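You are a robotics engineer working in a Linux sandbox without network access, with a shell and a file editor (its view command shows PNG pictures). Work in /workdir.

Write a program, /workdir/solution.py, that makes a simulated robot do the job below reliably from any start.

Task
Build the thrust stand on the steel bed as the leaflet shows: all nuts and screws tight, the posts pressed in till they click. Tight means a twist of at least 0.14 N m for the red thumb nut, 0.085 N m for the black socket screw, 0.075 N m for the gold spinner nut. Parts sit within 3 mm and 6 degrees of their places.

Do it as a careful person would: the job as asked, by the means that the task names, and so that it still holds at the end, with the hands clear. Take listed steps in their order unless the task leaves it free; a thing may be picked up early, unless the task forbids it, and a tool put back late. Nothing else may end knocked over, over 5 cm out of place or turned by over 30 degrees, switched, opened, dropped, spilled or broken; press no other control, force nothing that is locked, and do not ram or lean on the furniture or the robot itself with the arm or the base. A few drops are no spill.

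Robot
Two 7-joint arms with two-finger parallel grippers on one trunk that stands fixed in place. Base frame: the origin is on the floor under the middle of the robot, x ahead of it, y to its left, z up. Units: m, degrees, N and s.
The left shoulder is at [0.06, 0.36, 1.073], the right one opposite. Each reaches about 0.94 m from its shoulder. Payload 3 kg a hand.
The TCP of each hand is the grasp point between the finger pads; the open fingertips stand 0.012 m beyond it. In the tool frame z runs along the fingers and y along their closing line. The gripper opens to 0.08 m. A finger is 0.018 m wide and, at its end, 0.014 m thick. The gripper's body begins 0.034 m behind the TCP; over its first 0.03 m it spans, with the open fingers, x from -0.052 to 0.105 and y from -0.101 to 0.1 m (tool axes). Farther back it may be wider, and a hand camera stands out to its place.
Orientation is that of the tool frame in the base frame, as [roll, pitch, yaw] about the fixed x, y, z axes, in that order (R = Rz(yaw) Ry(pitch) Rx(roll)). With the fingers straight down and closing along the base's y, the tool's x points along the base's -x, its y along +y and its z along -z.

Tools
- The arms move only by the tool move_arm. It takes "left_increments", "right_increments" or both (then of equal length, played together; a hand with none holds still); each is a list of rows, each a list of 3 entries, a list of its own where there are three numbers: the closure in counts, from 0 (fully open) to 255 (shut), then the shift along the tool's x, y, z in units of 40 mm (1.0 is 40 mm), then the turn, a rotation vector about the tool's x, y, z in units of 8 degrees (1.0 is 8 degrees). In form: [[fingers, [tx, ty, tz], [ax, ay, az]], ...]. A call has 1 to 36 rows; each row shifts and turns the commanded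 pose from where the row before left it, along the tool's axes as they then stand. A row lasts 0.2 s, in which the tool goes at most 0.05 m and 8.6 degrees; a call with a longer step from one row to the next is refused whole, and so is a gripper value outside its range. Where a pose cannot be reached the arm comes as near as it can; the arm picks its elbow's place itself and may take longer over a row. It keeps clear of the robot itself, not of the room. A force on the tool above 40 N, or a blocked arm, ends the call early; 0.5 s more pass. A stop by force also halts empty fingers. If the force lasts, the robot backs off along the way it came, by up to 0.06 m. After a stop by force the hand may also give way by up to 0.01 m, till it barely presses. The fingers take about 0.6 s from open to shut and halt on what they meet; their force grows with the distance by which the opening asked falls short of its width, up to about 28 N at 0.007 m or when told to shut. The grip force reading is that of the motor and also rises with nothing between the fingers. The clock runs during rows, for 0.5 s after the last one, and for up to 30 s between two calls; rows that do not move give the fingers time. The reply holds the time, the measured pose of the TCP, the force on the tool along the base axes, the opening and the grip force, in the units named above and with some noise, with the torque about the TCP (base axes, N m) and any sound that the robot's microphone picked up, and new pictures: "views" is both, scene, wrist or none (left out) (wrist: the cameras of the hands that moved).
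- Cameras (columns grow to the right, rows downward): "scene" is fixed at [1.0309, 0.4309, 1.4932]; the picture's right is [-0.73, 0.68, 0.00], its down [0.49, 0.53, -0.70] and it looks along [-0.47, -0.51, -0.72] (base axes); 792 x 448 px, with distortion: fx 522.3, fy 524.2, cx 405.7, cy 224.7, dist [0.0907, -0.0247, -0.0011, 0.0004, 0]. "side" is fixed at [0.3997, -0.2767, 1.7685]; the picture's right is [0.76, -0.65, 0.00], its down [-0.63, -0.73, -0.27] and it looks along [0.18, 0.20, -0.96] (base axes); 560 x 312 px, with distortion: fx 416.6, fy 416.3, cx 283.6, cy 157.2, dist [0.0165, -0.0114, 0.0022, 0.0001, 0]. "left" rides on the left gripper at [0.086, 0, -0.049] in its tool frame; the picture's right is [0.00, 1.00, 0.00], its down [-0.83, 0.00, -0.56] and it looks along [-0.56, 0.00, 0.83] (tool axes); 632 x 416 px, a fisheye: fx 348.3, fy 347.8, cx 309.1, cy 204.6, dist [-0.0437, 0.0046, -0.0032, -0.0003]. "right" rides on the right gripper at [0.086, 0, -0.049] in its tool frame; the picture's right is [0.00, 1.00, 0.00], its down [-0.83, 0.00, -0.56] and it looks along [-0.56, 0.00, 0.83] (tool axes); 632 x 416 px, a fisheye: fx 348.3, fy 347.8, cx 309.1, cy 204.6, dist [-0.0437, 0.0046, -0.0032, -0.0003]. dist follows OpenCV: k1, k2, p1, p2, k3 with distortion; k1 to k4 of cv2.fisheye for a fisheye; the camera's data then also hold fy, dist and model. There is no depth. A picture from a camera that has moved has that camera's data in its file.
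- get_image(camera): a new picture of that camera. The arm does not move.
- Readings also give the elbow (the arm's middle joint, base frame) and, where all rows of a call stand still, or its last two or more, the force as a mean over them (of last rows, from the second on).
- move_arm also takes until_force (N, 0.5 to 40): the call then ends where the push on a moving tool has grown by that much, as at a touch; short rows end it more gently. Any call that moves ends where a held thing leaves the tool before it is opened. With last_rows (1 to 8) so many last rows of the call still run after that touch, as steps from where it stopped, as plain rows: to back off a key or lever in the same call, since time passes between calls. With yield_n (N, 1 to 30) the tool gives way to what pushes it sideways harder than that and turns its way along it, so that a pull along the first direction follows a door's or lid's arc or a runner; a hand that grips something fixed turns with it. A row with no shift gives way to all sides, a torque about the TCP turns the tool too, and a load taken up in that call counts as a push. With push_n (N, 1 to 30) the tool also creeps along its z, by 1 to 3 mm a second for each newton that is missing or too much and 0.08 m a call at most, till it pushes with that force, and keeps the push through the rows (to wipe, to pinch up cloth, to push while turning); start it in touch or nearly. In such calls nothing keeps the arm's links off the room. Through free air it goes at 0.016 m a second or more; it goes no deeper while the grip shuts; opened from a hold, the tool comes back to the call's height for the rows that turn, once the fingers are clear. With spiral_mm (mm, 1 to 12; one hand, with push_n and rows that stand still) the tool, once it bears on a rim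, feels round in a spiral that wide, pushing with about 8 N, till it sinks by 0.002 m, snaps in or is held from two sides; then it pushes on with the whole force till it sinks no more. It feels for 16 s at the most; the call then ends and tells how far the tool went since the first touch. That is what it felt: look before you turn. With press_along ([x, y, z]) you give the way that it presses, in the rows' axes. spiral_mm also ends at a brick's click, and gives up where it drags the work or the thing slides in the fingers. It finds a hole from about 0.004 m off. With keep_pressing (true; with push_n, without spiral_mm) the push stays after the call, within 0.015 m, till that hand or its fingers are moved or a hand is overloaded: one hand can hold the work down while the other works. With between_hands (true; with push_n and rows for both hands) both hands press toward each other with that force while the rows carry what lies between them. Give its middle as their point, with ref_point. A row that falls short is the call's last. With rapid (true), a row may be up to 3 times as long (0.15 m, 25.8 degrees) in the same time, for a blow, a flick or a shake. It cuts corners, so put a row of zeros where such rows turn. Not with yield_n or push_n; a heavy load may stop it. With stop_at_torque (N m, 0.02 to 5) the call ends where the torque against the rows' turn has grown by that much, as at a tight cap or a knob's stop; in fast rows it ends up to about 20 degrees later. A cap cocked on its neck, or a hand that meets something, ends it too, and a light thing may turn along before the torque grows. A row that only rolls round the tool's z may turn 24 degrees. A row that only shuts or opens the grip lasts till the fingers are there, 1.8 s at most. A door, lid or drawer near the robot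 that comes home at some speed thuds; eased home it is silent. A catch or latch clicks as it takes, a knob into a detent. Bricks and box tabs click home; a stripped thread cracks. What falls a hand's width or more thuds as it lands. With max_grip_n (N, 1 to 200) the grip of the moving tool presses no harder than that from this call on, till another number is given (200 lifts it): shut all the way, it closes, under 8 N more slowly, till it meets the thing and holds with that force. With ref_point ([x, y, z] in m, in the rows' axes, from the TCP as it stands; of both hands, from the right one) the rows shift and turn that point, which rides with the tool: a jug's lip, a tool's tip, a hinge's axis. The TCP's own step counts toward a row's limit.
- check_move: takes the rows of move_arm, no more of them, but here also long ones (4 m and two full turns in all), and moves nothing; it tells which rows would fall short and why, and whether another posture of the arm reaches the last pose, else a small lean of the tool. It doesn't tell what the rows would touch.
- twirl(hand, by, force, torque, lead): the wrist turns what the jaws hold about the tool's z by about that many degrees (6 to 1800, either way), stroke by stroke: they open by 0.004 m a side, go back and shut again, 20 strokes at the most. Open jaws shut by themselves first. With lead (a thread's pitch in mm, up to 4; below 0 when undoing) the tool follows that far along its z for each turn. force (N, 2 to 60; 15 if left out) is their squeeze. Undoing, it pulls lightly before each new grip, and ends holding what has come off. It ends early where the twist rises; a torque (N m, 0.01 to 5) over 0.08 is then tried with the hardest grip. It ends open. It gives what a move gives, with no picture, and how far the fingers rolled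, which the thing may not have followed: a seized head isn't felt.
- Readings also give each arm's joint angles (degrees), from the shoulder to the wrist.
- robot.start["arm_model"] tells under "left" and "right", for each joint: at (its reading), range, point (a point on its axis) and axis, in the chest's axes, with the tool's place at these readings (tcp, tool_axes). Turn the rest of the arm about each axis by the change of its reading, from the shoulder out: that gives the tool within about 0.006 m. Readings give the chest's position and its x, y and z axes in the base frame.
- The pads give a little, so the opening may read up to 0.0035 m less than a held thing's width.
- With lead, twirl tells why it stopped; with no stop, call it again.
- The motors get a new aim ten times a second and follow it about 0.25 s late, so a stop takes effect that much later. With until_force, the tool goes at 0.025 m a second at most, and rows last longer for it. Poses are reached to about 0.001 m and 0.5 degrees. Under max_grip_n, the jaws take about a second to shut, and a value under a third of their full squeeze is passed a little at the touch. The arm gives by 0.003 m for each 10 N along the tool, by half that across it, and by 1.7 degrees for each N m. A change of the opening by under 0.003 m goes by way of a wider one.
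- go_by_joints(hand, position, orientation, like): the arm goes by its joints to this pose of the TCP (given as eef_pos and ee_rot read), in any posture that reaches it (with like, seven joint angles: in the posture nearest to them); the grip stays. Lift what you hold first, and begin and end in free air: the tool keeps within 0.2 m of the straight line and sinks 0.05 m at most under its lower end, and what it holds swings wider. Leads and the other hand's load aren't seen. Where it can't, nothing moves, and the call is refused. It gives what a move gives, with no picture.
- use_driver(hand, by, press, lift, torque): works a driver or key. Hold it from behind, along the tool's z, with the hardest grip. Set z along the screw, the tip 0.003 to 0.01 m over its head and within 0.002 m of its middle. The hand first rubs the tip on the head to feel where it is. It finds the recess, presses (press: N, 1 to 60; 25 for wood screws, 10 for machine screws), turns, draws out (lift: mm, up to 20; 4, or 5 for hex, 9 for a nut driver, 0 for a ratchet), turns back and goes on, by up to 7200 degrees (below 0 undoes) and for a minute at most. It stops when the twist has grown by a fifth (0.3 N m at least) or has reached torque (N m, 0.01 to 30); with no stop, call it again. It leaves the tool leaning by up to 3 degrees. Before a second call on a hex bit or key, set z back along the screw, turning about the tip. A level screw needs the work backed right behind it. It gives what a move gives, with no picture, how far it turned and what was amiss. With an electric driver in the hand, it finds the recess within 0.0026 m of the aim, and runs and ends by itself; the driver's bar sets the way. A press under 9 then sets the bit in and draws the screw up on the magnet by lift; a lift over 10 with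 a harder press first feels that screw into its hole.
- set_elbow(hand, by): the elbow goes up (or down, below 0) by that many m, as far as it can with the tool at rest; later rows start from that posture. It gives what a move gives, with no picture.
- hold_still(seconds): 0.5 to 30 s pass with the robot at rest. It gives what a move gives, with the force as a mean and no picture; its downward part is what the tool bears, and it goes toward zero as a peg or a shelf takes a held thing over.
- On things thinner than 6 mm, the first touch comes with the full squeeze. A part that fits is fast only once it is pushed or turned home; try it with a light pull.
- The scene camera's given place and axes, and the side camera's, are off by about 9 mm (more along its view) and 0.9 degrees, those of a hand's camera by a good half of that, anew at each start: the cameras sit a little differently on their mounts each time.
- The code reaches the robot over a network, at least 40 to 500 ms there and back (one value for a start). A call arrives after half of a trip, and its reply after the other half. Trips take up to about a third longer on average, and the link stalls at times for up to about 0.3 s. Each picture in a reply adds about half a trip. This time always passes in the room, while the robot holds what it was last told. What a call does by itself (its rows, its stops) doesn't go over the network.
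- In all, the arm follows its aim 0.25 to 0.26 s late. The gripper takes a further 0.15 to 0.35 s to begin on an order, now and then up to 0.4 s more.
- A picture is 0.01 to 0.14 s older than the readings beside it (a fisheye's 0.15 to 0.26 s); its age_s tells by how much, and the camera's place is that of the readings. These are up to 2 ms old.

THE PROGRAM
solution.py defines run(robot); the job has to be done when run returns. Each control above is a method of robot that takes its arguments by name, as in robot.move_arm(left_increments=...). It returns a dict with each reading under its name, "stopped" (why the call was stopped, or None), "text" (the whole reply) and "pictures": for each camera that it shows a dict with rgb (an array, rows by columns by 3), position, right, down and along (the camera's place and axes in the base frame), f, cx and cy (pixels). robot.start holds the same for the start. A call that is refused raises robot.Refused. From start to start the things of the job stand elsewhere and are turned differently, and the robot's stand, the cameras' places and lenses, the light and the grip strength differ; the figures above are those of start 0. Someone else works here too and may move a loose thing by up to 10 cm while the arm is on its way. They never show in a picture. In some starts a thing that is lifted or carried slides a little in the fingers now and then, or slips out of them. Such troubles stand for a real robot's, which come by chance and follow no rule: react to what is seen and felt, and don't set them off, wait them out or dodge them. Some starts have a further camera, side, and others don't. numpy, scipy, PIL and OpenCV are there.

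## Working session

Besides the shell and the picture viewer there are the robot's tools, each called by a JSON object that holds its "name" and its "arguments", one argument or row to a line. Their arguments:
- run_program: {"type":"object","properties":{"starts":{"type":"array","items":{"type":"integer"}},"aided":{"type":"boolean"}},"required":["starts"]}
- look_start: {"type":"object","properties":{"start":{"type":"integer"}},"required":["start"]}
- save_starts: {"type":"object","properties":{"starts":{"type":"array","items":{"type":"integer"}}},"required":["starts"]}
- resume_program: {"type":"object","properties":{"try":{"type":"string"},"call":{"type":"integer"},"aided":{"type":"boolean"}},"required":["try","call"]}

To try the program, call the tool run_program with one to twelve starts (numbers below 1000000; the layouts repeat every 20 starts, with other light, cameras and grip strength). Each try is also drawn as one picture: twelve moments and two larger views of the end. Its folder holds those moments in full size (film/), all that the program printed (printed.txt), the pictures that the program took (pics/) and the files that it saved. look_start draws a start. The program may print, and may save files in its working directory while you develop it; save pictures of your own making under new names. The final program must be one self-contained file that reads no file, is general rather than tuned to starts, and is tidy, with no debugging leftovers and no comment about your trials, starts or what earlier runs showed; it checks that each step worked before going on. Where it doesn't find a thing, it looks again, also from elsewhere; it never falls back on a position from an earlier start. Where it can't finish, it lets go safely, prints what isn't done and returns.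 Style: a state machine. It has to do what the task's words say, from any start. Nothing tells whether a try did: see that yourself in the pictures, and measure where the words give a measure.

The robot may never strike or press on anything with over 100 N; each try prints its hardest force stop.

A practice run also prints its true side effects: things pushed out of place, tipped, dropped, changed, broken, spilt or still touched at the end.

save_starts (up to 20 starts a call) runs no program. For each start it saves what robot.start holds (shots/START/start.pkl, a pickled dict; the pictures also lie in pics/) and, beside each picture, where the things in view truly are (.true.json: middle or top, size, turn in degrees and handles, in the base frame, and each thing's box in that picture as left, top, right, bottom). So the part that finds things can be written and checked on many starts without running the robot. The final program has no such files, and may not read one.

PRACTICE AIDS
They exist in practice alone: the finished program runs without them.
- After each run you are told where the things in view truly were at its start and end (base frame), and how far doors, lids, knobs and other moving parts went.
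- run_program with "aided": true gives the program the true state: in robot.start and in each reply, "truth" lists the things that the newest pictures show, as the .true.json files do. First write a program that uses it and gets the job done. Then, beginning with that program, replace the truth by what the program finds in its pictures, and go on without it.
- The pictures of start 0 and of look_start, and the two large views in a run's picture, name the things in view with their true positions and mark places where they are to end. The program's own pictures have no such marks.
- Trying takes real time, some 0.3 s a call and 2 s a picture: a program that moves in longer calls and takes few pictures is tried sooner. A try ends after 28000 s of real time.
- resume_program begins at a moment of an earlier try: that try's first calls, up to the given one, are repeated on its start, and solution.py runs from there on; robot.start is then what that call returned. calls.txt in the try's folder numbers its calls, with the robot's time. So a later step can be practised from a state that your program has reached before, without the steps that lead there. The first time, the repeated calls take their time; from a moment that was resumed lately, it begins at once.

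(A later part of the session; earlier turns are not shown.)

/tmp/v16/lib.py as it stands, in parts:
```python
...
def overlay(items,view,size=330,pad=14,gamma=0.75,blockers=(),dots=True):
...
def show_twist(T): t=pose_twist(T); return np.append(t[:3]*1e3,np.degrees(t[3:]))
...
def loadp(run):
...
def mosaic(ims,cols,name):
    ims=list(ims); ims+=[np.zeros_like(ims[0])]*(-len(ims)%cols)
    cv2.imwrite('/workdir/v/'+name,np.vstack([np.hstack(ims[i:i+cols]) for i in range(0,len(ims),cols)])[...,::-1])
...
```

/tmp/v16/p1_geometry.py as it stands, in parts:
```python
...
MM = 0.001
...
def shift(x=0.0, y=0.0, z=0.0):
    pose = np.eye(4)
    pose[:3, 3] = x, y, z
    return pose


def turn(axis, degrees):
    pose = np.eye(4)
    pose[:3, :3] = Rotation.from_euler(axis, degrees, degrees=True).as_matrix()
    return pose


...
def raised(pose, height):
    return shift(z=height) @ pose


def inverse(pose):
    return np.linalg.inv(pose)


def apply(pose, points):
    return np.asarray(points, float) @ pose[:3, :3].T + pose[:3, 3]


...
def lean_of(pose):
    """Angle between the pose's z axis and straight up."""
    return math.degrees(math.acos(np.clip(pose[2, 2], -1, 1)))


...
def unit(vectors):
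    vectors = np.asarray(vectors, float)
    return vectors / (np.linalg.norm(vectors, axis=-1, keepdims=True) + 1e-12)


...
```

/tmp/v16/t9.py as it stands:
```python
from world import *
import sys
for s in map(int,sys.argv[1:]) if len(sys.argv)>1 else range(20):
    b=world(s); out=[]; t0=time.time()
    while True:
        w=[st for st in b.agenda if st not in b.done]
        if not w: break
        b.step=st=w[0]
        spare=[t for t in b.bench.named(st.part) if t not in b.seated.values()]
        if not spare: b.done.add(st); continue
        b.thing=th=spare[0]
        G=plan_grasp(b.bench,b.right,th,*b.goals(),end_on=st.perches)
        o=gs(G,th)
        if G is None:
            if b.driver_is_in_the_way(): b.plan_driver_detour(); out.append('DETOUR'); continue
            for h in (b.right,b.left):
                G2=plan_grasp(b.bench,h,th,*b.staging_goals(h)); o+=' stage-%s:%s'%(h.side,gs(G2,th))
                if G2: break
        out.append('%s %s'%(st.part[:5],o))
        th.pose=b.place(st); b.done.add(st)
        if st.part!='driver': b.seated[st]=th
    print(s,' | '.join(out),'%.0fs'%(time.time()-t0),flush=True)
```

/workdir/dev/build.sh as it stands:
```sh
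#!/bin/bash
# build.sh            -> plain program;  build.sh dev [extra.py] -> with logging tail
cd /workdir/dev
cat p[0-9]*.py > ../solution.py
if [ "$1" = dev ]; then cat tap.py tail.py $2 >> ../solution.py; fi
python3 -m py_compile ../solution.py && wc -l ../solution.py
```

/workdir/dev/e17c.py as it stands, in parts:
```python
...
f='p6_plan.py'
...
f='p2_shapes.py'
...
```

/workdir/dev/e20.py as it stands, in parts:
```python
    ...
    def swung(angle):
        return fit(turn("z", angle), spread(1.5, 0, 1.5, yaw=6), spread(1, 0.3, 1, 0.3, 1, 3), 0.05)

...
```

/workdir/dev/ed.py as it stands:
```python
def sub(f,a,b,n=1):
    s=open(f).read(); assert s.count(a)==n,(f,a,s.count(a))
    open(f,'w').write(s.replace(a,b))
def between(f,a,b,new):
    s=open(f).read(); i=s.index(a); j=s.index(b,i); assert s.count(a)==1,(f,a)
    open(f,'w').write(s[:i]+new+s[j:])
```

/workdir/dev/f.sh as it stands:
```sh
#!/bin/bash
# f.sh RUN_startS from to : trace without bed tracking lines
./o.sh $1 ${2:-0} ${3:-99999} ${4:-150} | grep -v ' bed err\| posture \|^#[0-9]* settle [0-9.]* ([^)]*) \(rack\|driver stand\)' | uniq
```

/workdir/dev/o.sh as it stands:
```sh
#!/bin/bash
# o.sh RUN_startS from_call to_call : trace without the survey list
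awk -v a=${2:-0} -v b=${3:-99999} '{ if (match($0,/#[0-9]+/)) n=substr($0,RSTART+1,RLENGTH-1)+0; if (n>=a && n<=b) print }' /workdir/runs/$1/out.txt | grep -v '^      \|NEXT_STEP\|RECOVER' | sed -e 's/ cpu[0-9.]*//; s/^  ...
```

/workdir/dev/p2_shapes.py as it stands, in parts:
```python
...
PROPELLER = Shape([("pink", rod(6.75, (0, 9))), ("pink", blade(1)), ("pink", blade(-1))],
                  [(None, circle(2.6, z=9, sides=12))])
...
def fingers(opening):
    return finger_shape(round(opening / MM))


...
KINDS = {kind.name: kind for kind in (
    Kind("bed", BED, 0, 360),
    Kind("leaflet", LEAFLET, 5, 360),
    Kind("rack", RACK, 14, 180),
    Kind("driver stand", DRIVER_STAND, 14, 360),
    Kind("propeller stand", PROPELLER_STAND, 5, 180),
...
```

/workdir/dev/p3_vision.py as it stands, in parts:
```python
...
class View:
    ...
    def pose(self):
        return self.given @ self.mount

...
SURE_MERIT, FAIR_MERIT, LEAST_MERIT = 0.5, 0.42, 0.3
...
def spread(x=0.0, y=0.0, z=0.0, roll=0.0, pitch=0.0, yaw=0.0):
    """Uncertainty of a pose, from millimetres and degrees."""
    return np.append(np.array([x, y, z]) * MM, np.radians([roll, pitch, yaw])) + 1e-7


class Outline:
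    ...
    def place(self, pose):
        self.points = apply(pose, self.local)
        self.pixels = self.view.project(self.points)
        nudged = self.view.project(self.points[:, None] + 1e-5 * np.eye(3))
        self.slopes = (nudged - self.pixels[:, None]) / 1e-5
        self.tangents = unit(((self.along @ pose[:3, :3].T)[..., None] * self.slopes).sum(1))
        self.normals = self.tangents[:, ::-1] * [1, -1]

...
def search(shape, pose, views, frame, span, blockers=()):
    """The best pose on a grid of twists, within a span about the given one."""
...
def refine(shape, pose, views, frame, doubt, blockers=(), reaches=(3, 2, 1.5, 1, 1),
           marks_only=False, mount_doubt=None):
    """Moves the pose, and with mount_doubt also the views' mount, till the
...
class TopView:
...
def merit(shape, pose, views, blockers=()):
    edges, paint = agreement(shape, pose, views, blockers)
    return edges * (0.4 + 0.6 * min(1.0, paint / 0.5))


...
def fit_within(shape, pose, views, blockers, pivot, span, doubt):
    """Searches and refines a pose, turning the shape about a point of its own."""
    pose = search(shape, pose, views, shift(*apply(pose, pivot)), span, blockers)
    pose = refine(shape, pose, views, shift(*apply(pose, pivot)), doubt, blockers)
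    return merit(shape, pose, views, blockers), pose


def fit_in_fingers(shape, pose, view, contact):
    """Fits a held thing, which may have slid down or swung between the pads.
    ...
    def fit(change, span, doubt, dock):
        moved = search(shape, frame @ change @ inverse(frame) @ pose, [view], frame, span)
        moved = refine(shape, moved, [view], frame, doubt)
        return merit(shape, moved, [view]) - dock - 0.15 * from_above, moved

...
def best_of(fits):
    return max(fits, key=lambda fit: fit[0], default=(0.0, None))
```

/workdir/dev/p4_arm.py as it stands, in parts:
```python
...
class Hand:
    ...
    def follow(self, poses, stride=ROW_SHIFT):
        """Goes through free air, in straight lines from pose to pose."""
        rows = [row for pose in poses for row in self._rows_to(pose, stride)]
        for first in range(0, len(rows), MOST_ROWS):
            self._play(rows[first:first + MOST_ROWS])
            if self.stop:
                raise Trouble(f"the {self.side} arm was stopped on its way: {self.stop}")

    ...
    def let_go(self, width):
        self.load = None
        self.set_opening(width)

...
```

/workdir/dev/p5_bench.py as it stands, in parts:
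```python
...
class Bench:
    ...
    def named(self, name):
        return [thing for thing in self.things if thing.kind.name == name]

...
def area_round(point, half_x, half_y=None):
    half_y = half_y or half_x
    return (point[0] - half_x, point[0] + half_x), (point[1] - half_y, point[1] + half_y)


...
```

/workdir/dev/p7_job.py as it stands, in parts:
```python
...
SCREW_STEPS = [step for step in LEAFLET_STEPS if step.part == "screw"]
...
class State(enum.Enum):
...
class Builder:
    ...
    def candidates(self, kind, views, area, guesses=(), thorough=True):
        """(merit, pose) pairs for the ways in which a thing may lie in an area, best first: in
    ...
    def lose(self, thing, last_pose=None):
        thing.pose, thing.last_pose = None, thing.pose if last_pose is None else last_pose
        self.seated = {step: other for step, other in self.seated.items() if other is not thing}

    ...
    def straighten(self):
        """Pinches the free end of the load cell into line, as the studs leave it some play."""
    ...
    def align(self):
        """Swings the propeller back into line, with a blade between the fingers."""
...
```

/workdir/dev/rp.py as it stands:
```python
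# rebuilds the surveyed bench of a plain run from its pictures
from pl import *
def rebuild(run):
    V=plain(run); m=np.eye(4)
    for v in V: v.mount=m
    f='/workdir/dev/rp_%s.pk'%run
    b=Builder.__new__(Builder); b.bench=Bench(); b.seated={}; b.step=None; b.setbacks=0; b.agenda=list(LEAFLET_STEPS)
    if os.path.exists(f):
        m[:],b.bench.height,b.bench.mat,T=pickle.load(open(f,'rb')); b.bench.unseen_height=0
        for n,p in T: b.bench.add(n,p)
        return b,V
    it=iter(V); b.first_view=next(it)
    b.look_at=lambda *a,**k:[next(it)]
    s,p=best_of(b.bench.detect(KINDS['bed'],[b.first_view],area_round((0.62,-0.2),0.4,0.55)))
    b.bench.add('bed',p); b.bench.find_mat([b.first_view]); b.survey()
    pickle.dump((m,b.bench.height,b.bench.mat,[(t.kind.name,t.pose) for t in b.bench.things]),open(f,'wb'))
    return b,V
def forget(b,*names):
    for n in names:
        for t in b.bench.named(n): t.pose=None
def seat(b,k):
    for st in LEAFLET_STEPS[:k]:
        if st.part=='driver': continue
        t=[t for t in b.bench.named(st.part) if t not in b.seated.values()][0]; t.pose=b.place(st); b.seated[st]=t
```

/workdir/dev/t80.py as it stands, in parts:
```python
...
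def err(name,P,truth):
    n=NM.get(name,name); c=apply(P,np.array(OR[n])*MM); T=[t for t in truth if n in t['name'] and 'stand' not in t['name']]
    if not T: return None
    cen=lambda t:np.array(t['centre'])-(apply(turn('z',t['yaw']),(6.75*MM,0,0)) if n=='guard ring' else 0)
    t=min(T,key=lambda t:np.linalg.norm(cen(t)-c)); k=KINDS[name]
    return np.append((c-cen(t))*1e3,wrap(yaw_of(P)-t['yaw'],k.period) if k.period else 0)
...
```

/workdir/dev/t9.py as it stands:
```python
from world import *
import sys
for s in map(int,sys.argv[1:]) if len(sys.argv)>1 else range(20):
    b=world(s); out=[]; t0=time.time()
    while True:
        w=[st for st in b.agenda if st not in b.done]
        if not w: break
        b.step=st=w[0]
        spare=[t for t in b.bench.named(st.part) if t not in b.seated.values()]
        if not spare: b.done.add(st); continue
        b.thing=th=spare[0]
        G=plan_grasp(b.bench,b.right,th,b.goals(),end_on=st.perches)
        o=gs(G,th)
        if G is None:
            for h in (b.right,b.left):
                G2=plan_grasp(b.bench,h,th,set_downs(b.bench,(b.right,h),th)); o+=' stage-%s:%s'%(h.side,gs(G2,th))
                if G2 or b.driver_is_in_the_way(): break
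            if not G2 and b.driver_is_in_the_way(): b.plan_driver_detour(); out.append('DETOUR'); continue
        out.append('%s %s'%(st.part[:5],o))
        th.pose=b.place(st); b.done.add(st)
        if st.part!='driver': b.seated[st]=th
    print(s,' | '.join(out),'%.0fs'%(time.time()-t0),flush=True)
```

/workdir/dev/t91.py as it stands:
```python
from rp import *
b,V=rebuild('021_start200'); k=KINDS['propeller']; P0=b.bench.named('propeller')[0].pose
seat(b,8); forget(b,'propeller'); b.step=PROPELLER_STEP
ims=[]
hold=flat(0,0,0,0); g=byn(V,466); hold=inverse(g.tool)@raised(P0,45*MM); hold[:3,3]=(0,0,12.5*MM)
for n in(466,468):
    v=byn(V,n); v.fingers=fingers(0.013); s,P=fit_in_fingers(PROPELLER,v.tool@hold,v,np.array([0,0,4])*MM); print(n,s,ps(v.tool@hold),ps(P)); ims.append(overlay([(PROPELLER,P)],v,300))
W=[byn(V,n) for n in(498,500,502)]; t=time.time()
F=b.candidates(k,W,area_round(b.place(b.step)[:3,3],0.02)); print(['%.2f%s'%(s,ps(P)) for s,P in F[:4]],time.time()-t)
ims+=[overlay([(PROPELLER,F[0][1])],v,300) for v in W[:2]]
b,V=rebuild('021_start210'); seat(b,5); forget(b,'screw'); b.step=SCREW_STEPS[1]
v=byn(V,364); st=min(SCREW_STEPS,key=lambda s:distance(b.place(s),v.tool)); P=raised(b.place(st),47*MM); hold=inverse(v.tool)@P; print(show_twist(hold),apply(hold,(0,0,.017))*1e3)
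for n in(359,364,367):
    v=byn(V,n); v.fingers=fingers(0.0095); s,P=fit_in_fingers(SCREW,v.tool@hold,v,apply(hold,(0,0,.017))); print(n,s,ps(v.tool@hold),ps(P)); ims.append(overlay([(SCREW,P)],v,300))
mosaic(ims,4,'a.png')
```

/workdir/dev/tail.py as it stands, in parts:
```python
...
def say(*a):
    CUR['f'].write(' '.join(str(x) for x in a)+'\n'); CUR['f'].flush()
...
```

View /workdir/v/a.png

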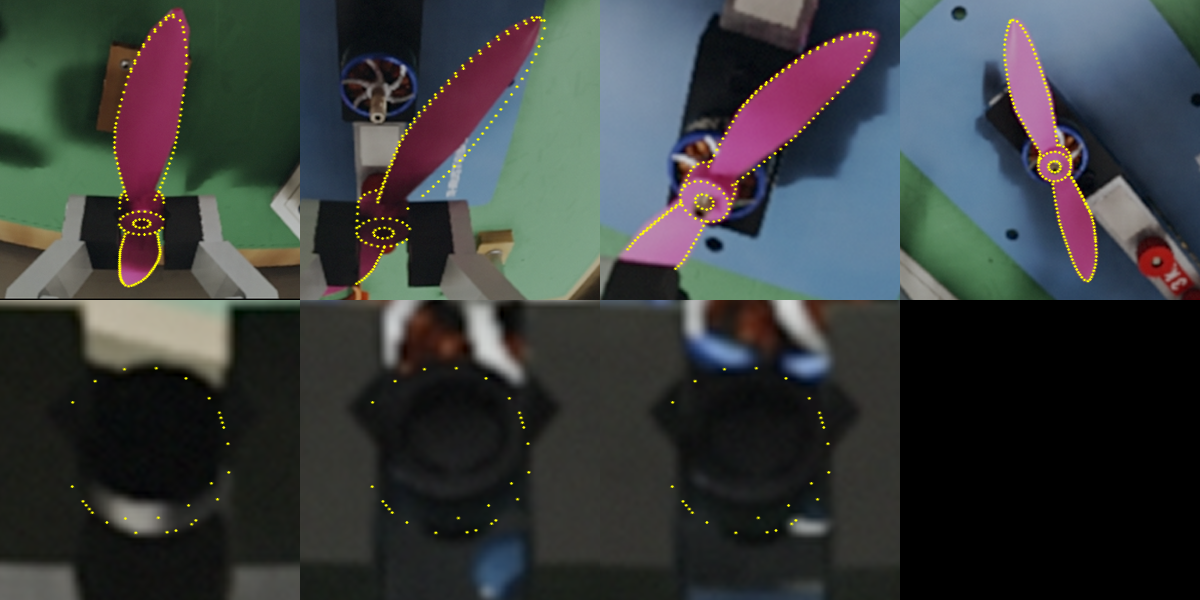

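```bash
cd /workdir/dev; cat > t92.py <<'E'
from rp import *
b,V=rebuild('021_start200'); P0=b.bench.named('propeller')[0].pose
g=byn(V,466); hold=inverse(g.tool)@raised(P0,45*MM); hold[:3,3]=(0,0,12.5*MM)
ims=[]
for n in(466,468):
    v=byn(V,n); v.fingers=fingers(0.013); P=v.tool@hold; F=[]
    for d in(0,4,8,12,16):
      for sw in((0,) if n==466 else (-24,-18,-12)):
        s,Q=fit_within(PROPELLER,raised(P,-d*MM)@turn('z',sw),[v],(),PROPELLER.centre,spread(2,2,3,yaw=5),spread(2,2,3,5,5,5)); F.append((s,Q))
    for s,Q in sorted(F,key=lambda f:-f[0])[:2]: print(n,'%.2f'%s,show_twist(inverse(v.tool@hold)@Q)); ims.append(overlay([(PROPELLER,Q)],v,300))
mosaic(ims,4,'a.png')
E
python3 t92.py; sed -n 460,485p /workdir/runs/021_start200/calls.txt | cut -c1-170
```

```text
466 0.66 [-1.79 -0.1  -4.28 -0.3  -0.53 -0.39]
466 0.65 [-0.45 -0.21 -3.41 -0.81 -0.86 -0.61]
468 0.55 [ -0.53  -0.35  -3.68   2.05  -0.37 -20.26]
468 0.55 [ -0.53  -0.34  -3.68   2.11  -0.36 -20.27]
460 1566.8 s move_arm
461 1571.6 s move_arm
462 1572.4 s move_arm
463 1610.3 s move_arm
464 1611.1 s move_arm
465 1611.9 s move_arm
466 1616.7 s move_arm
467 1617.5 s move_arm
468 1622.2 s move_arm
469 1623.0 s move_arm
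470 1657.9 s move_arm
471 1658.7 s move_arm
472 1661.8 s move_arm
473 1662.6 s move_arm
474 1665.6 s move_arm
475 1666.4 s move_arm
476 1669.1 s move_arm
477 1670.0 s move_arm
478 1673.0 s move_arm
479 1673.8 s move_arm
480 1676.6 s move_arm
481 1677.4 s move_arm
482 1712.3 s move_arm
483 1713.1 s move_arm
484 1717.9 s move_arm
485 1718.7 s move_arm
```

View /workdir/v/a.png

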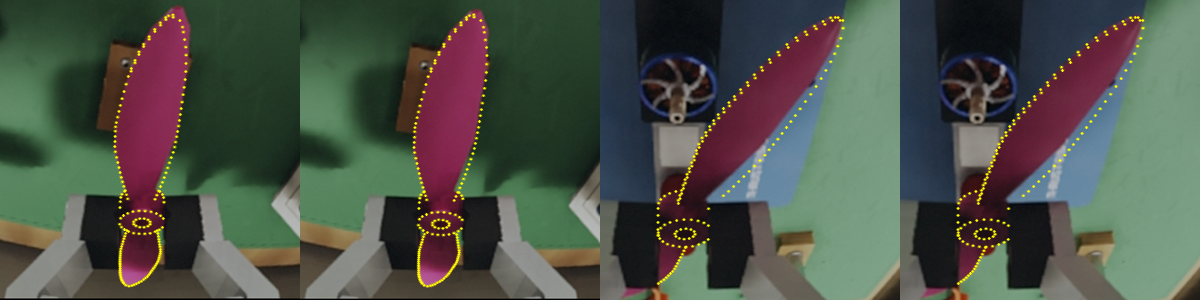

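```bash
cd /workdir/dev; python3 - <<'E'
from ed import *
between('p3_vision.py','    steady = refine(shape, pose, [view], frame, spread(0.5','def best_of(','''    def swung(angle):
        return fit(turn("z", angle), spread(1.5, 0, 1.5, yaw=6), spread(1, 0.3, 1, 0.3, 1, 3), 0.05)

    def slid(depth):
        return fit(shift(z=-depth * MM), spread(2.5, 0, 4, 0, min(12, 0.25 / shape.radius)),
                   spread(1, 0.3, 2, 0.3, 3, 0.5), 0.002 * depth)

    steady = refine(shape, pose, [view], frame, spread(0.5, 0.3, 0.7, 0.3, 0.7, 0.5))
    fits = [(merit(shape, steady, [view]) + 0.06, steady), swung(0)]
    fits += [slid(depth) for depth in (0, 7, 14, 21) if depth * MM < 0.6 * shape.radius]
    if shape is PROPELLER and best_of(fits)[0] < SURE_MERIT + 0.1:
        fits += [swung(angle) for angle in (-36, -24, -12, 12, 24, 36)]
    return best_of(fits)


''')
E
sed -i 's/hold\[:3,3\]=(0,0,12.5\*MM)/hold[:3,3]=(0,0,16*MM)/; s/np.array(\[0,0,4\])\*MM/np.array([0,0,7])*MM/' t91.py; python3 t91.py
cat > t93.py <<'E'
# in-hand fits of recorded dev runs with the present code: only where the result is off or has moved
from t80 import *
E
cat > t93.py <<'E'
import sys; runs=sys.argv[1:]; sys.argv=sys.argv[:1]+['x']
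from t80 import *
for run in runs:
    for v in loadp(run):
        if v.load:
            name,hold,contact=v.load; sh=KINDS[name].shape; P=v.tool@hold
            s,Q=fit_in_fingers(sh,P,v,contact); e=err(name,Q,v.truth); mv=np.linalg.norm(apply(Q,sh.centre)-apply(P,sh.centre))*1e3
            above=unit(v.pose[:3,3]-apply(v.tool,contact))[2]>0.9
            if mv>2 or above or s<0.45 or (e is not None and np.linalg.norm(e[:3])>2.5): print(run,v.n,name,'%.2f moved %.1f'%(s,mv),'above' if above else '',e,flush=True)
E
(python3 t93.py 020_start58 020_start63 020_start66 020_start70 020_start72 020_start75 019_start61 019_start62 > a.txt &  python3 t93.py 020_start77 020_start78 020_start79 020_start81 020_start82 020_start83 019_start64 019_start65 > b.txt; wait); cat a.txt b.txt
```

```text
466 0.6860373658628576 (778.2,-376.4,797.3 y102.0 l0.0) (778.3,-376.5,797.5 y101.5 l0.5)
468 0.4369679496753037 (736.8,-176.9,859.8 y-88.9 l0.3) (736.7,-176.2,859.8 y-109.4 l0.2)
['0.62(739.1,-175.1,809.7 y70.1 l1.3)', '0.61(739.0,-175.1,809.8 y69.9 l1.6)', '0.61(738.9,-175.2,809.6 y69.8 l1.3)', '0.60(738.6,-175.1,809.4 y69.3 l2.8)'] 21.17511487007141
[-23.9    0.84  14.09   4.61 104.42  -4.43] [-7.52 -0.79  9.84]
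359 0.46371052620135944 (354.1,-59.1,787.4 y-142.0 l80.8) (354.1,-59.1,787.2 y-142.0 l80.8)
364 0.3717343511821395 (538.0,-199.1,824.6 y-90.0 l0.0) (538.1,-199.2,824.5 y-90.0 l0.0)
367 0.36980984095147423 (538.9,-202.8,838.4 y-89.3 l7.1) (538.9,-202.6,838.5 y-89.3 l7.1)
020_start58 177 load cell 0.44 moved 0.4 above [-0.07 -0.01 -1.02  2.18]
020_start58 199 load cell 0.19 moved 9.8 above [  0.16  -0.27 -10.02 -30.53]
020_start58 278 thumb nut 0.67 moved 0.5 above [ 0.47 -0.27 -0.6   0.  ]
020_start63 172 thumb nut 0.78 moved 0.3 above [-0.27 -0.03 -0.52  0.  ]
020_start72 452 post 0.72 moved 1.9  [ 2.45 -1.08 -0.39  0.  ]
020_start75 618 guard ring 0.69 moved 5.5  [ 0.68  0.68 -1.25  0.13]
019_start61 231 motor 0.93 moved 0.3 above [-0.32 -0.5  -0.3   0.46]
019_start61 262 motor 0.82 moved 1.1 above [ 0.07 -0.46  0.22  0.18]
019_start61 408 screw 0.80 moved 0.1 above [ 0.05 -0.13 -1.26  0.  ]
019_start61 490 driver 0.21 moved 0.3  [-0.08 -0.43 -0.95 -0.56]
019_start61 520 driver 0.52 moved 3.6  [ 1.67 -1.72 -3.53 -1.2 ]
019_start61 522 driver 0.55 moved 0.5 above [-2.21 -1.95 -2.5  29.8 ]
019_start61 524 driver 0.73 moved 0.1 above [-1.64 -0.55 -2.96 29.82]
019_start61 671 propeller 0.42 moved 0.1  [ 0.26 -0.26 -0.63  0.07]
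019_start62 378 propeller 0.44 moved 0.2  [ 0.3  -0.37 -0.36  0.42]
019_start62 611 post 0.66 moved 0.5 above [-0.27 -0.13  0.17  0.  ]
019_start62 640 post 0.38 moved 4.4  [ 4.72  2.61 13.25  0.  ]
019_start62 670 post 0.82 moved 0.5 above [-0.57  0.45 -0.49  0.  ]
019_start62 760 guard ring 0.67 moved 2.2  [-1.07  0.62 -0.92 -0.55]
019_start62 781 guard ring 0.77 moved 0.2  [-2.63 -0.83 -2.22 -1.56]
019_start62 905 guard ring 0.18 moved 0.3  [ 3.37  1.07  4.32 -1.13]
019_start62 907 guard ring 0.13 moved 0.6  [  1.74  -4.78  -6.61 -25.55]
020_start77 646 guard ring 0.76 moved 8.6  [ 0.4   0.69 -0.82 -0.34]
020_start78 406 spinner nut 0.36 moved 0.1  [ 0.04 -0.69 -0.92  0.  ]
020_start78 494 spinner nut 0.44 moved 0.8  [-0.82  1.02 -0.52  0.  ]
020_start79 383 spinner nut 0.43 moved 0.5  [-0.37 -0.28 -0.27  0.  ]
019_start64 212 motor 0.61 moved 4.5  [ 0.7   0.53 -0.37  0.26]
```

```bash
cd /workdir/dev; ./f.sh 020_start58 175 215 150; ./f.sh 019_start62 636 672 150
```

```text
#177 in hand 0.44 moved(0.3,-0.1,0.2) turned 0.3 cell err(-0.1,-0.0,-1.0) yaw2.2 tl90
#182 t499 LOCATE load cell sb4.0
#189 candidates 0.45(597.3,-133.4,773.5 y40.9 l89.9) 0.45(597.3,-133.4,773.5 y40.9 l89.9) 0.41(619.3,-133.5,880.4 y-176.6 l90.0)
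#189 examine (597.3,-133.4,773.5 y40.9 l89.9) cell err(0.5,0.4,-0.0) yaw-139.1 tl90
#189 t516 GRIP load cell sb4.0
grasp None
#189 t516 STAGE load cell sb4.0
grasp right tool(611.6,-133.6,829.3 y-0.4 l55.0) [0. 0. 4.] open40
#199 in hand 0.34 moved(0.0,0.0,-9.8) turned 0.1 cell err(0.2,-0.3,-10.0) yaw-30.5 tl90
#206 t587 LOCATE load cell sb5.0
#212 candidates 0.69(598.8,-142.4,739.5 y179.7 l0.0) 0.62(598.8,-142.4,739.7 y179.7 l0.0) 0.41(598.6,-154.1,752.4 y179.7 l93.1)
#212 examine (598.8,-142.4,739.5 y179.7 l0.0) cell err(0.3,0.3,-0.2) yaw-0.3 tl0
#212 t607 GRIP load cell sb5.0
grasp right tool(652.3,-142.7,754.5 y-0.3 l0.0) [0. 0. 4.] open40
#214 settle 0.87 (598.7,-142.3,739.5 y179.7 l0.0) cell err(0.2,0.4,-0.2) yaw-0.3 tl0
grasp right tool(652.2,-142.6,754.5 y-0.3 l0.0) [0. 0. 4.] open40
#640 in hand 0.38 moved(2.0,1.4,3.6) turned 3.3 post err(4.7,2.6,13.3) yaw0.0 tl124
#648 t2113 LOCATE post sb3.0
#652 candidates 0.49(487.8,-184.2,748.3 y-60.6 l92.0) 0.40(487.9,-184.1,748.3 y-59.4 l92.8) 0.37(620.0,-134.8,758.3 y-1.3 l92.0)
#658 candidates 0.69(488.2,-183.7,748.3 y-60.2 l92.0) 0.61(488.2,-183.7,747.8 y-109.1 l91.4) 0.60(488.2,-183.7,747.8 y2.4 l91.4)
#658 examine (488.2,-183.7,748.3 y-60.2 l92.0) post err(0.3,0.3,0.0) yaw0.0 tl92
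#658 t2150 GRIP post sb3.0
grasp right tool(458.8,-132.4,757.7 y119.8 l45.0) [-6.5  0.   9.5] open29
#660 settle 0.67 (488.0,-184.0,748.3 y-60.5 l92.0) post err(0.3,0.0,0.0) yaw0.0 tl92
grasp right tool(458.9,-132.6,757.7 y119.5 l45.0) [-6.5  0.   9.5] open29
#670 in hand 0.82 moved(-0.1,0.4,-0.1) turned 0.3 post err(-0.6,0.4,-0.5) yaw0.0 tl91
#670 t2177 CARRY post sb3.0
```

```bash
cd /workdir/dev; python3 pl.py 021_start210 | tr ';' '\n' | awk '$1>420' | tr '\n' ';' | cut -c1-4200; python3 pl.py 021_start210 "(538,-199,790)" 30 440 800 0.23
```

```text
 421 (539.4,-152.1,951.1 y-59.8 l0.4); 440 (457.4,-429.8,936.5 y-90.1 l0.1); 453 (457.4,-428.3,922.0 y-90.1 l0.4); 455 (529.3,-118.8,942.9 y-75.0 l9.8); 457 (421.8,-121.0,901.4 y-15.0 l20.2); 460 (536.9,-173.0,850.7 y-95.2 l9.8); 462 (506.9,-166.4,920.5 y25.0 l0.3); 466 (548.4,-159.0,887.8 y145.1 l0.2); 468 (523.3,-218.3,853.1 y-94.9 l9.6); 470 (494.8,-212.6,922.4 y25.0 l0.2); 472 (536.2,-205.1,889.7 y145.0 l0.3); 475 (557.6,-245.3,819.8 y-94.6 l9.5); 477 (527.0,-239.6,889.5 y25.1 l0.2); 479 (568.2,-231.7,855.6 y145.1 l0.3); 481 (449.1,-366.3,956.2 y0.5 l24.7); 483 (448.1,-147.1,957.5 y0.3 l24.7); 485 (409.6,93.1,955.3 y0.3 l14.8); 487 (589.6,92.1,950.9 y0.1 l9.9); 489 (591.0,-144.8,951.2 y0.1 l9.9); 491 (592.7,-365.9,952.3 y0.1 l9.9); 494 (536.8,-173.6,852.9 y-94.9 l10.0); 496 (507.2,-166.5,921.9 y25.0 l0.3); 498 (547.8,-158.4,889.5 y145.2 l0.3); 500 (524.4,-186.7,863.4 y-94.9 l9.7); 502 (495.0,-180.4,931.5 y25.0 l0.2); 504 (508.5,-152.6,897.3 y145.4 l19.9); 507 (290.9,-153.3,814.2 y-109.9 l20.0); 510 (297.7,-159.8,885.1 y25.3 l19.9); 512 (310.6,-180.9,843.9 y145.1 l10.2); 517 (637.6,-221.5,902.0 y144.9 l20.2); 519 (456.6,-268.7,878.1 y55.0 l30.2); 521 (536.7,-173.4,851.4 y-95.1 l9.8); 523 (507.3,-166.3,921.1 y25.0 l0.3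); 525 (547.3,-158.3,888.1 y145.0 l0.3); 530 (468.5,-284.8,806.0 y-94.9 l9.9); 533 (457.9,-297.1,874.9 y69.9 l0.1); 535 (475.7,-274.8,840.8 y115.0 l0.3); 538 (544.8,-166.0,818.5 y-155.1 l10.2); 540 (593.3,-224.4,864.8 y130.0 l20.1); 542 (570.8,-174.6,846.9 y160.1 l10.1); 544 (458.4,-425.6,931.4 y149.7 l0.7); 550 (459.0,-427.9,905.9 y152.0 l0.4); 553 (534.6,-150.8,950.9 y-179.8 l0.3); 576 (539.1,-200.2,950.7 y-44.9 l0.4); 593 (459.8,-427.8,936.6 y149.8 l0.2); 608 (456.5,-425.4,919.6 y149.6 l0.3); 610 (555.0,-229.2,942.5 y119.8 l9.7); 612 (505.8,-255.0,934.5 y59.7 l0.4); 615 (595.2,-299.7,800.5 y-95.0 l19.7); 617 (566.9,-283.0,872.9 y25.0 l0.2); 619 (608.2,-274.7,841.1 y145.1 l0.5); 623 (530.3,-290.7,808.9 y-94.9 l9.5); 625 (501.6,-284.8,877.0 y25.3 l0.3); 627 (542.1,-276.9,846.0 y145.3 l0.4); 631 (488.2,-291.3,811.0 y-94.7 l9.8); 633 (459.4,-284.4,880.8 y25.1 l0.2); 635 (500.2,-277.0,847.6 y145.1 l0.8); 637 (449.4,-365.2,958.3 y0.3 l25.3); 639 (448.4,-142.4,956.7 y0.4 l25.0); 641 (409.5,95.1,955.4 y0.2 l15.4); 644 (591.0,94.9,951.0 y0.3 l10.2); 646 (590.8,-142.8,951.3 y0.2 l10.2); 648 (594.0,-363.3,952.7 y0.2 l10.2); 650 (548.3,-220.1,855.4 y-94.5 l9.5); 652 (519.6,-213.3,924.7 y25.4 l0.3); 654 (561.2,-205.6,891.5 y145.5 l0.5); 658 (541.7,-167.2,853.3 y-94.9 l9.8); 660 (512.1,-160.7,922.6 y25.0 l0.3); 662 (553.5,-153.1,890.0 y145.0 l0.3); 668 (290.0,-148.2,811.3 y-110.2 l20.1); 670 (297.1,-154.4,882.6 y25.1 l20.0); 672 (309.7,-176.0,841.6 y145.1 l10.1); 677 (590.9,-236.2,934.2 y145.3 l0.3); 679 (500.8,-252.7,934.0 y55.2 l0.2); 682 (539.4,-299.8,801.2 y-94.8 l19.9); 684 (509.2,-283.0,874.4 y24.9 l0.2); 686 (552.1,-275.5,842.4 y145.2 l0.3); 690 (569.1,-291.7,810.0 y-94.7 l9.9); 692 (540.7,-284.9,879.5 y25.1 l0.3); 694 (581.2,-276.9,846.8 y144.8 l0.4); 698 (492.9,-291.1,811.9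 y-94.9 l10.0); 700 (463.7,-284.9,881.9 y25.0 l0.1); 702 (505.0,-276.4,848.9 y145.4 l0.4); 704 (449.2,-364.3,957.6 y0.2 l24.7); 706 (448.5,-144.9,957.8 y0.2 l24.9); 708 (408.1,94.1,955.0 y0.2 l15.0); 710 (592.0,97.8,952.4 y0.2 l9.9); 712 (592.7,-143.4,952.7 y0.2 l9.9); 714 (592.6,-363.2,952.2 y0.2 l9.9); 717 (548.4,-223.2,856.4 y-94.8 l9.8); 719 (518.2,-216.4,924.4 y25.2 l0.1); 721 (560.5,-208.3,892.9 y145.1 l0.5); 723 (541.0,-168.3,857.4 y-94.6 l9.8); 725 (512.1,-162.4,926.1 y25.3 l0.2); 727 (553.9,-154.3,894.0 y145.3 l0.4); 731 (313.6,-352.5,804.4 y-49.6 l29.9); 735 (337.0,-379.7,858.6 y130.0 l20.2); 738 (328.1,-336.2,834.7 y159.9 l20.4); 741 (590.0,-234.2,935.4 y145.1 l0.3); 743 (515.7,-258.9,935.9 y70.1 l0.3); 748 (476.2,-287.5,806.9 y-94.7 l9.5); 750 (447.2,-282.3,875.6 y25.0 l0.3); 752 (489.8,-273.8,843.2 y145.2 l0.1); 756 (499.8,-289.0,811.8 y-94.9 l9.3); 758 (470.1,-283.7,881.2 y25.1 l0.4); 760 (510.7,-275.5,848.4 y145.3 l0.2); 763 (544.2,-289.4,808.1 y-95.0 l9.6); 765 (515.1,-281.5,877.4 y25.0 l0.6); 767 (555.6,-274.7,844.7 y145.3 l0.1); 769 (448.2,-364.0,958.6 y0.1 l24.6); 771 (447.9,-141.4,956.5 y0.2 l24.8); 773 (409.1,96.4,954.7
[460, 462, 466, 468, 470, 472, 475, 477, 479, 494, 496, 498, 500, 502, 504, 519, 521, 523, 525, 530, 535, 538, 540, 542]
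```

View /workdir/v/a.png

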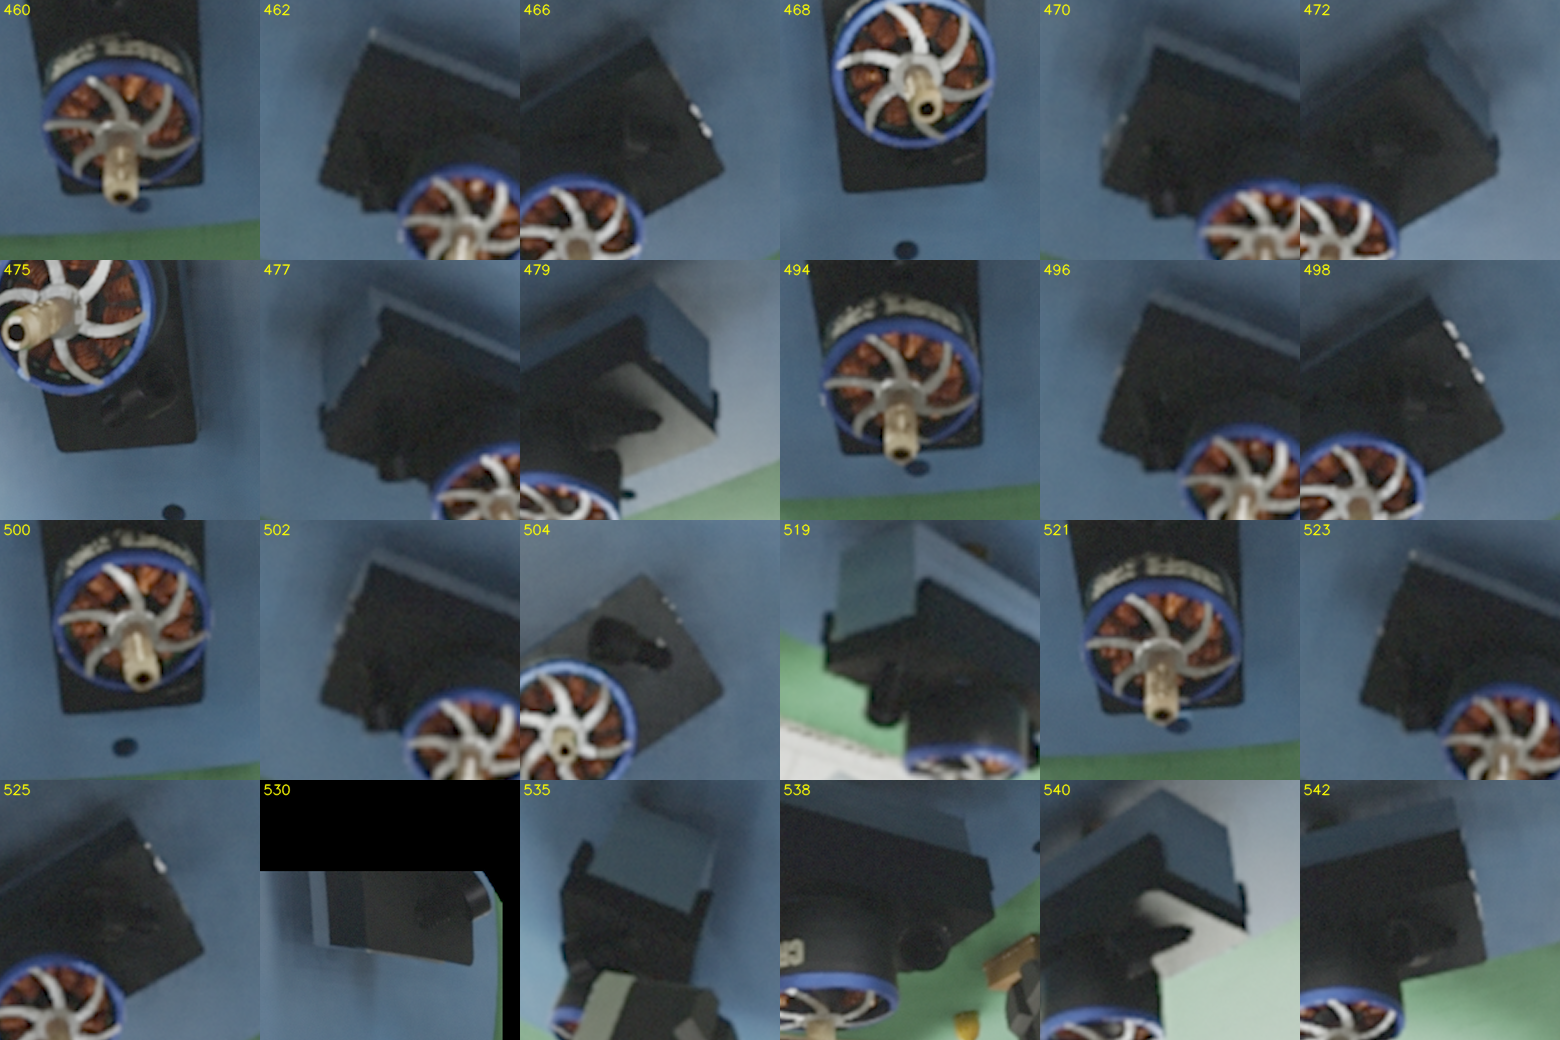

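```bash
cd /workdir/dev; cat > t94.py <<'E'
from rp import *
b,V=rebuild('021_start210'); seat(b,6); forget(b,'driver'); 
sc=b.bench.named('screw'); 
for st in SCREW_STEPS: print(ps(b.place(st)), st in b.seated)
st=min(SCREW_STEPS,key=lambda s:b.place(s)[1,3]); other=[s for s in SCREW_STEPS if s is not st][0]
b.seated={s:t for s,t in b.seated.items() if s not in SCREW_STEPS}; sc[0].pose=b.place(other); b.seated[other]=sc[0]; sc[1].pose=None; b.step=st
for ns in((455,457),(460,462,466),(468,470,472),(475,477,479),(500,502,504),(538,540,542)):
    W=[byn(V,n) for n in ns]; t=time.time()
    F=b.candidates(KINDS['screw'],W,area_round((0.538,-0.199),0.02 if len(ns)==3 else 0.13)); print(ns,['%.2f%s'%(s,ps(P)) for s,P in F[:3]],'%.0fs'%(time.time()-t),flush=True)
E
python3 t94.py
```

```text
(538.1,-151.1,777.6 y-90.0 l0.0) True
(538.0,-199.1,777.6 y-90.0 l0.0) False
(455, 457) ['0.43(538.0,-199.0,778.4 y-90.0 l5.6)', '0.42(523.1,-193.8,790.1 y-120.0 l15.0)', '0.41(538.1,-199.0,777.9 y-90.0 l4.7)'] 29s
(460, 462, 466) ['0.28(536.3,-206.5,787.2 y-39.0 l12.1)', '0.27(533.1,-205.9,802.5 y-0.5 l175.1)', '0.27(536.7,-191.2,807.3 y100.0 l150.0)'] 22s
(468, 470, 472) ['0.24(535.6,-209.3,789.6 y-0.0 l0.0)', '0.24(534.0,-209.4,783.6 y-0.0 l0.0)', '0.23(535.1,-211.0,783.7 y-0.4 l6.8)'] 23s
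(475, 477, 479) ['0.24(520.9,-190.2,786.6 y97.6 l81.0)', '0.23(520.0,-174.3,801.6 y-180.0 l180.0)', '0.22(538.1,-199.1,773.1 y-90.0 l4.7)'] 24s
(500, 502, 504) ['0.48(536.2,-201.7,788.0 y39.9 l64.9)', '0.47(536.2,-201.7,788.0 y-140.7 l64.9)', '0.47(551.8,-208.5,787.9 y98.1 l93.0)'] 23s
(538, 540, 542) ['0.30(546.4,-208.3,796.3 y-86.5 l96.0)', '0.27(538.0,-199.1,778.7 y-90.0 l1.6)', '0.25(546.7,-208.4,795.8 y-73.1 l91.5)'] 25s
```

```bash
cd /workdir/dev; cat > hook_d.py <<'E'
# dev only: practice scenarios (220, 223, 227): askew cell, wrong hold, lying screws, swung propeller, align
import os as _os,re as _re
_m=_re.search(r'start(\d+)',_os.getcwd()); _S=int(_m.group(1)) if _m else 0
_ON=_S in(220,223,227)
_TODO={'askew':1,'false thumb nut':_S==220,'false screw':1,'false post':_S==223,'lie':2,'swing':1,'align':1} if _ON else {}
def _take(k):
    if _TODO.get(k,0)>0: _TODO[k]-=1; say('  SCENARIO',k); return True
def _hook(b,name,out):
    if _t.process_time()-CUR['t0']>900 or CUR['r'].last['clock']>4500: say('CUT'); return State.DONE
    h=b.hand; part=b.step.part if b.step else ''
    if name=='set_in' and part=='load cell' and out is State.CHECK and _take('askew'):
        old=b.place; a=1.3 if _S==220 else -1.1
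        b.place=lambda st:old(st)@shift(-.1055)@turn('z',a)@shift(.1055)
        try: b.straighten()
        finally: del b.place; b.setbacks=0
    if name=='grip' and out is State.CARRY and part=='screw' and lean_of(h.hold)>160 and _take('lie'):
        h.follow([raised(h.aim,-0.02)@turn('y',-25)]); b.lose(h.load,h.pose@h.hold); h.let_go(0.03); return State.RECOVER
    if name=='carry' and out is State.SET_IN:
        if _take('false '+part): h.hold=inverse(h.pose)@raised(h.pose@h.hold,-0.011)
        if part=='propeller' and _take('swing'): h.hold=h.hold@turn('z',25)
    if out is State.INSPECT and name=='next_step' and _take('align'):
        a={220:-20,223:12,227:40}[_S]; b.propeller_swing=lambda v:a
        try: b.align()
        except Trouble as e: say('fake align',e)
        del b.propeller_swing; b.setbacks=0
CUR['hook']=_hook
E
./build.sh dev hook_d.py; timeout 200 python3 t9.py 3 | tail -20
```

```text
2626 ../solution.py
3 space t0 w24+16 c(0,9.5) | load  t0 w24+16 c(0,4) | thumb t0 w20+16 c(0,4) | thumb t0 w20+16 c(0,4) | motor t-30 w32+16 c(0,7) | screw t0 w10+16 c(2.5,4) | screw t-5 w10+16 c(5.5,5) | drive t0 w23+16 c(0,4) | prope t0 w13+16 c(0,4) | spinn t0 w16+16 c(0,7) | post t0 w13+16 c(0,4) | post t0 w13+16 c(0,4) | post t0 w13+16 c(0,4) | guard t0 w4+16 c(0,4) 4s
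```

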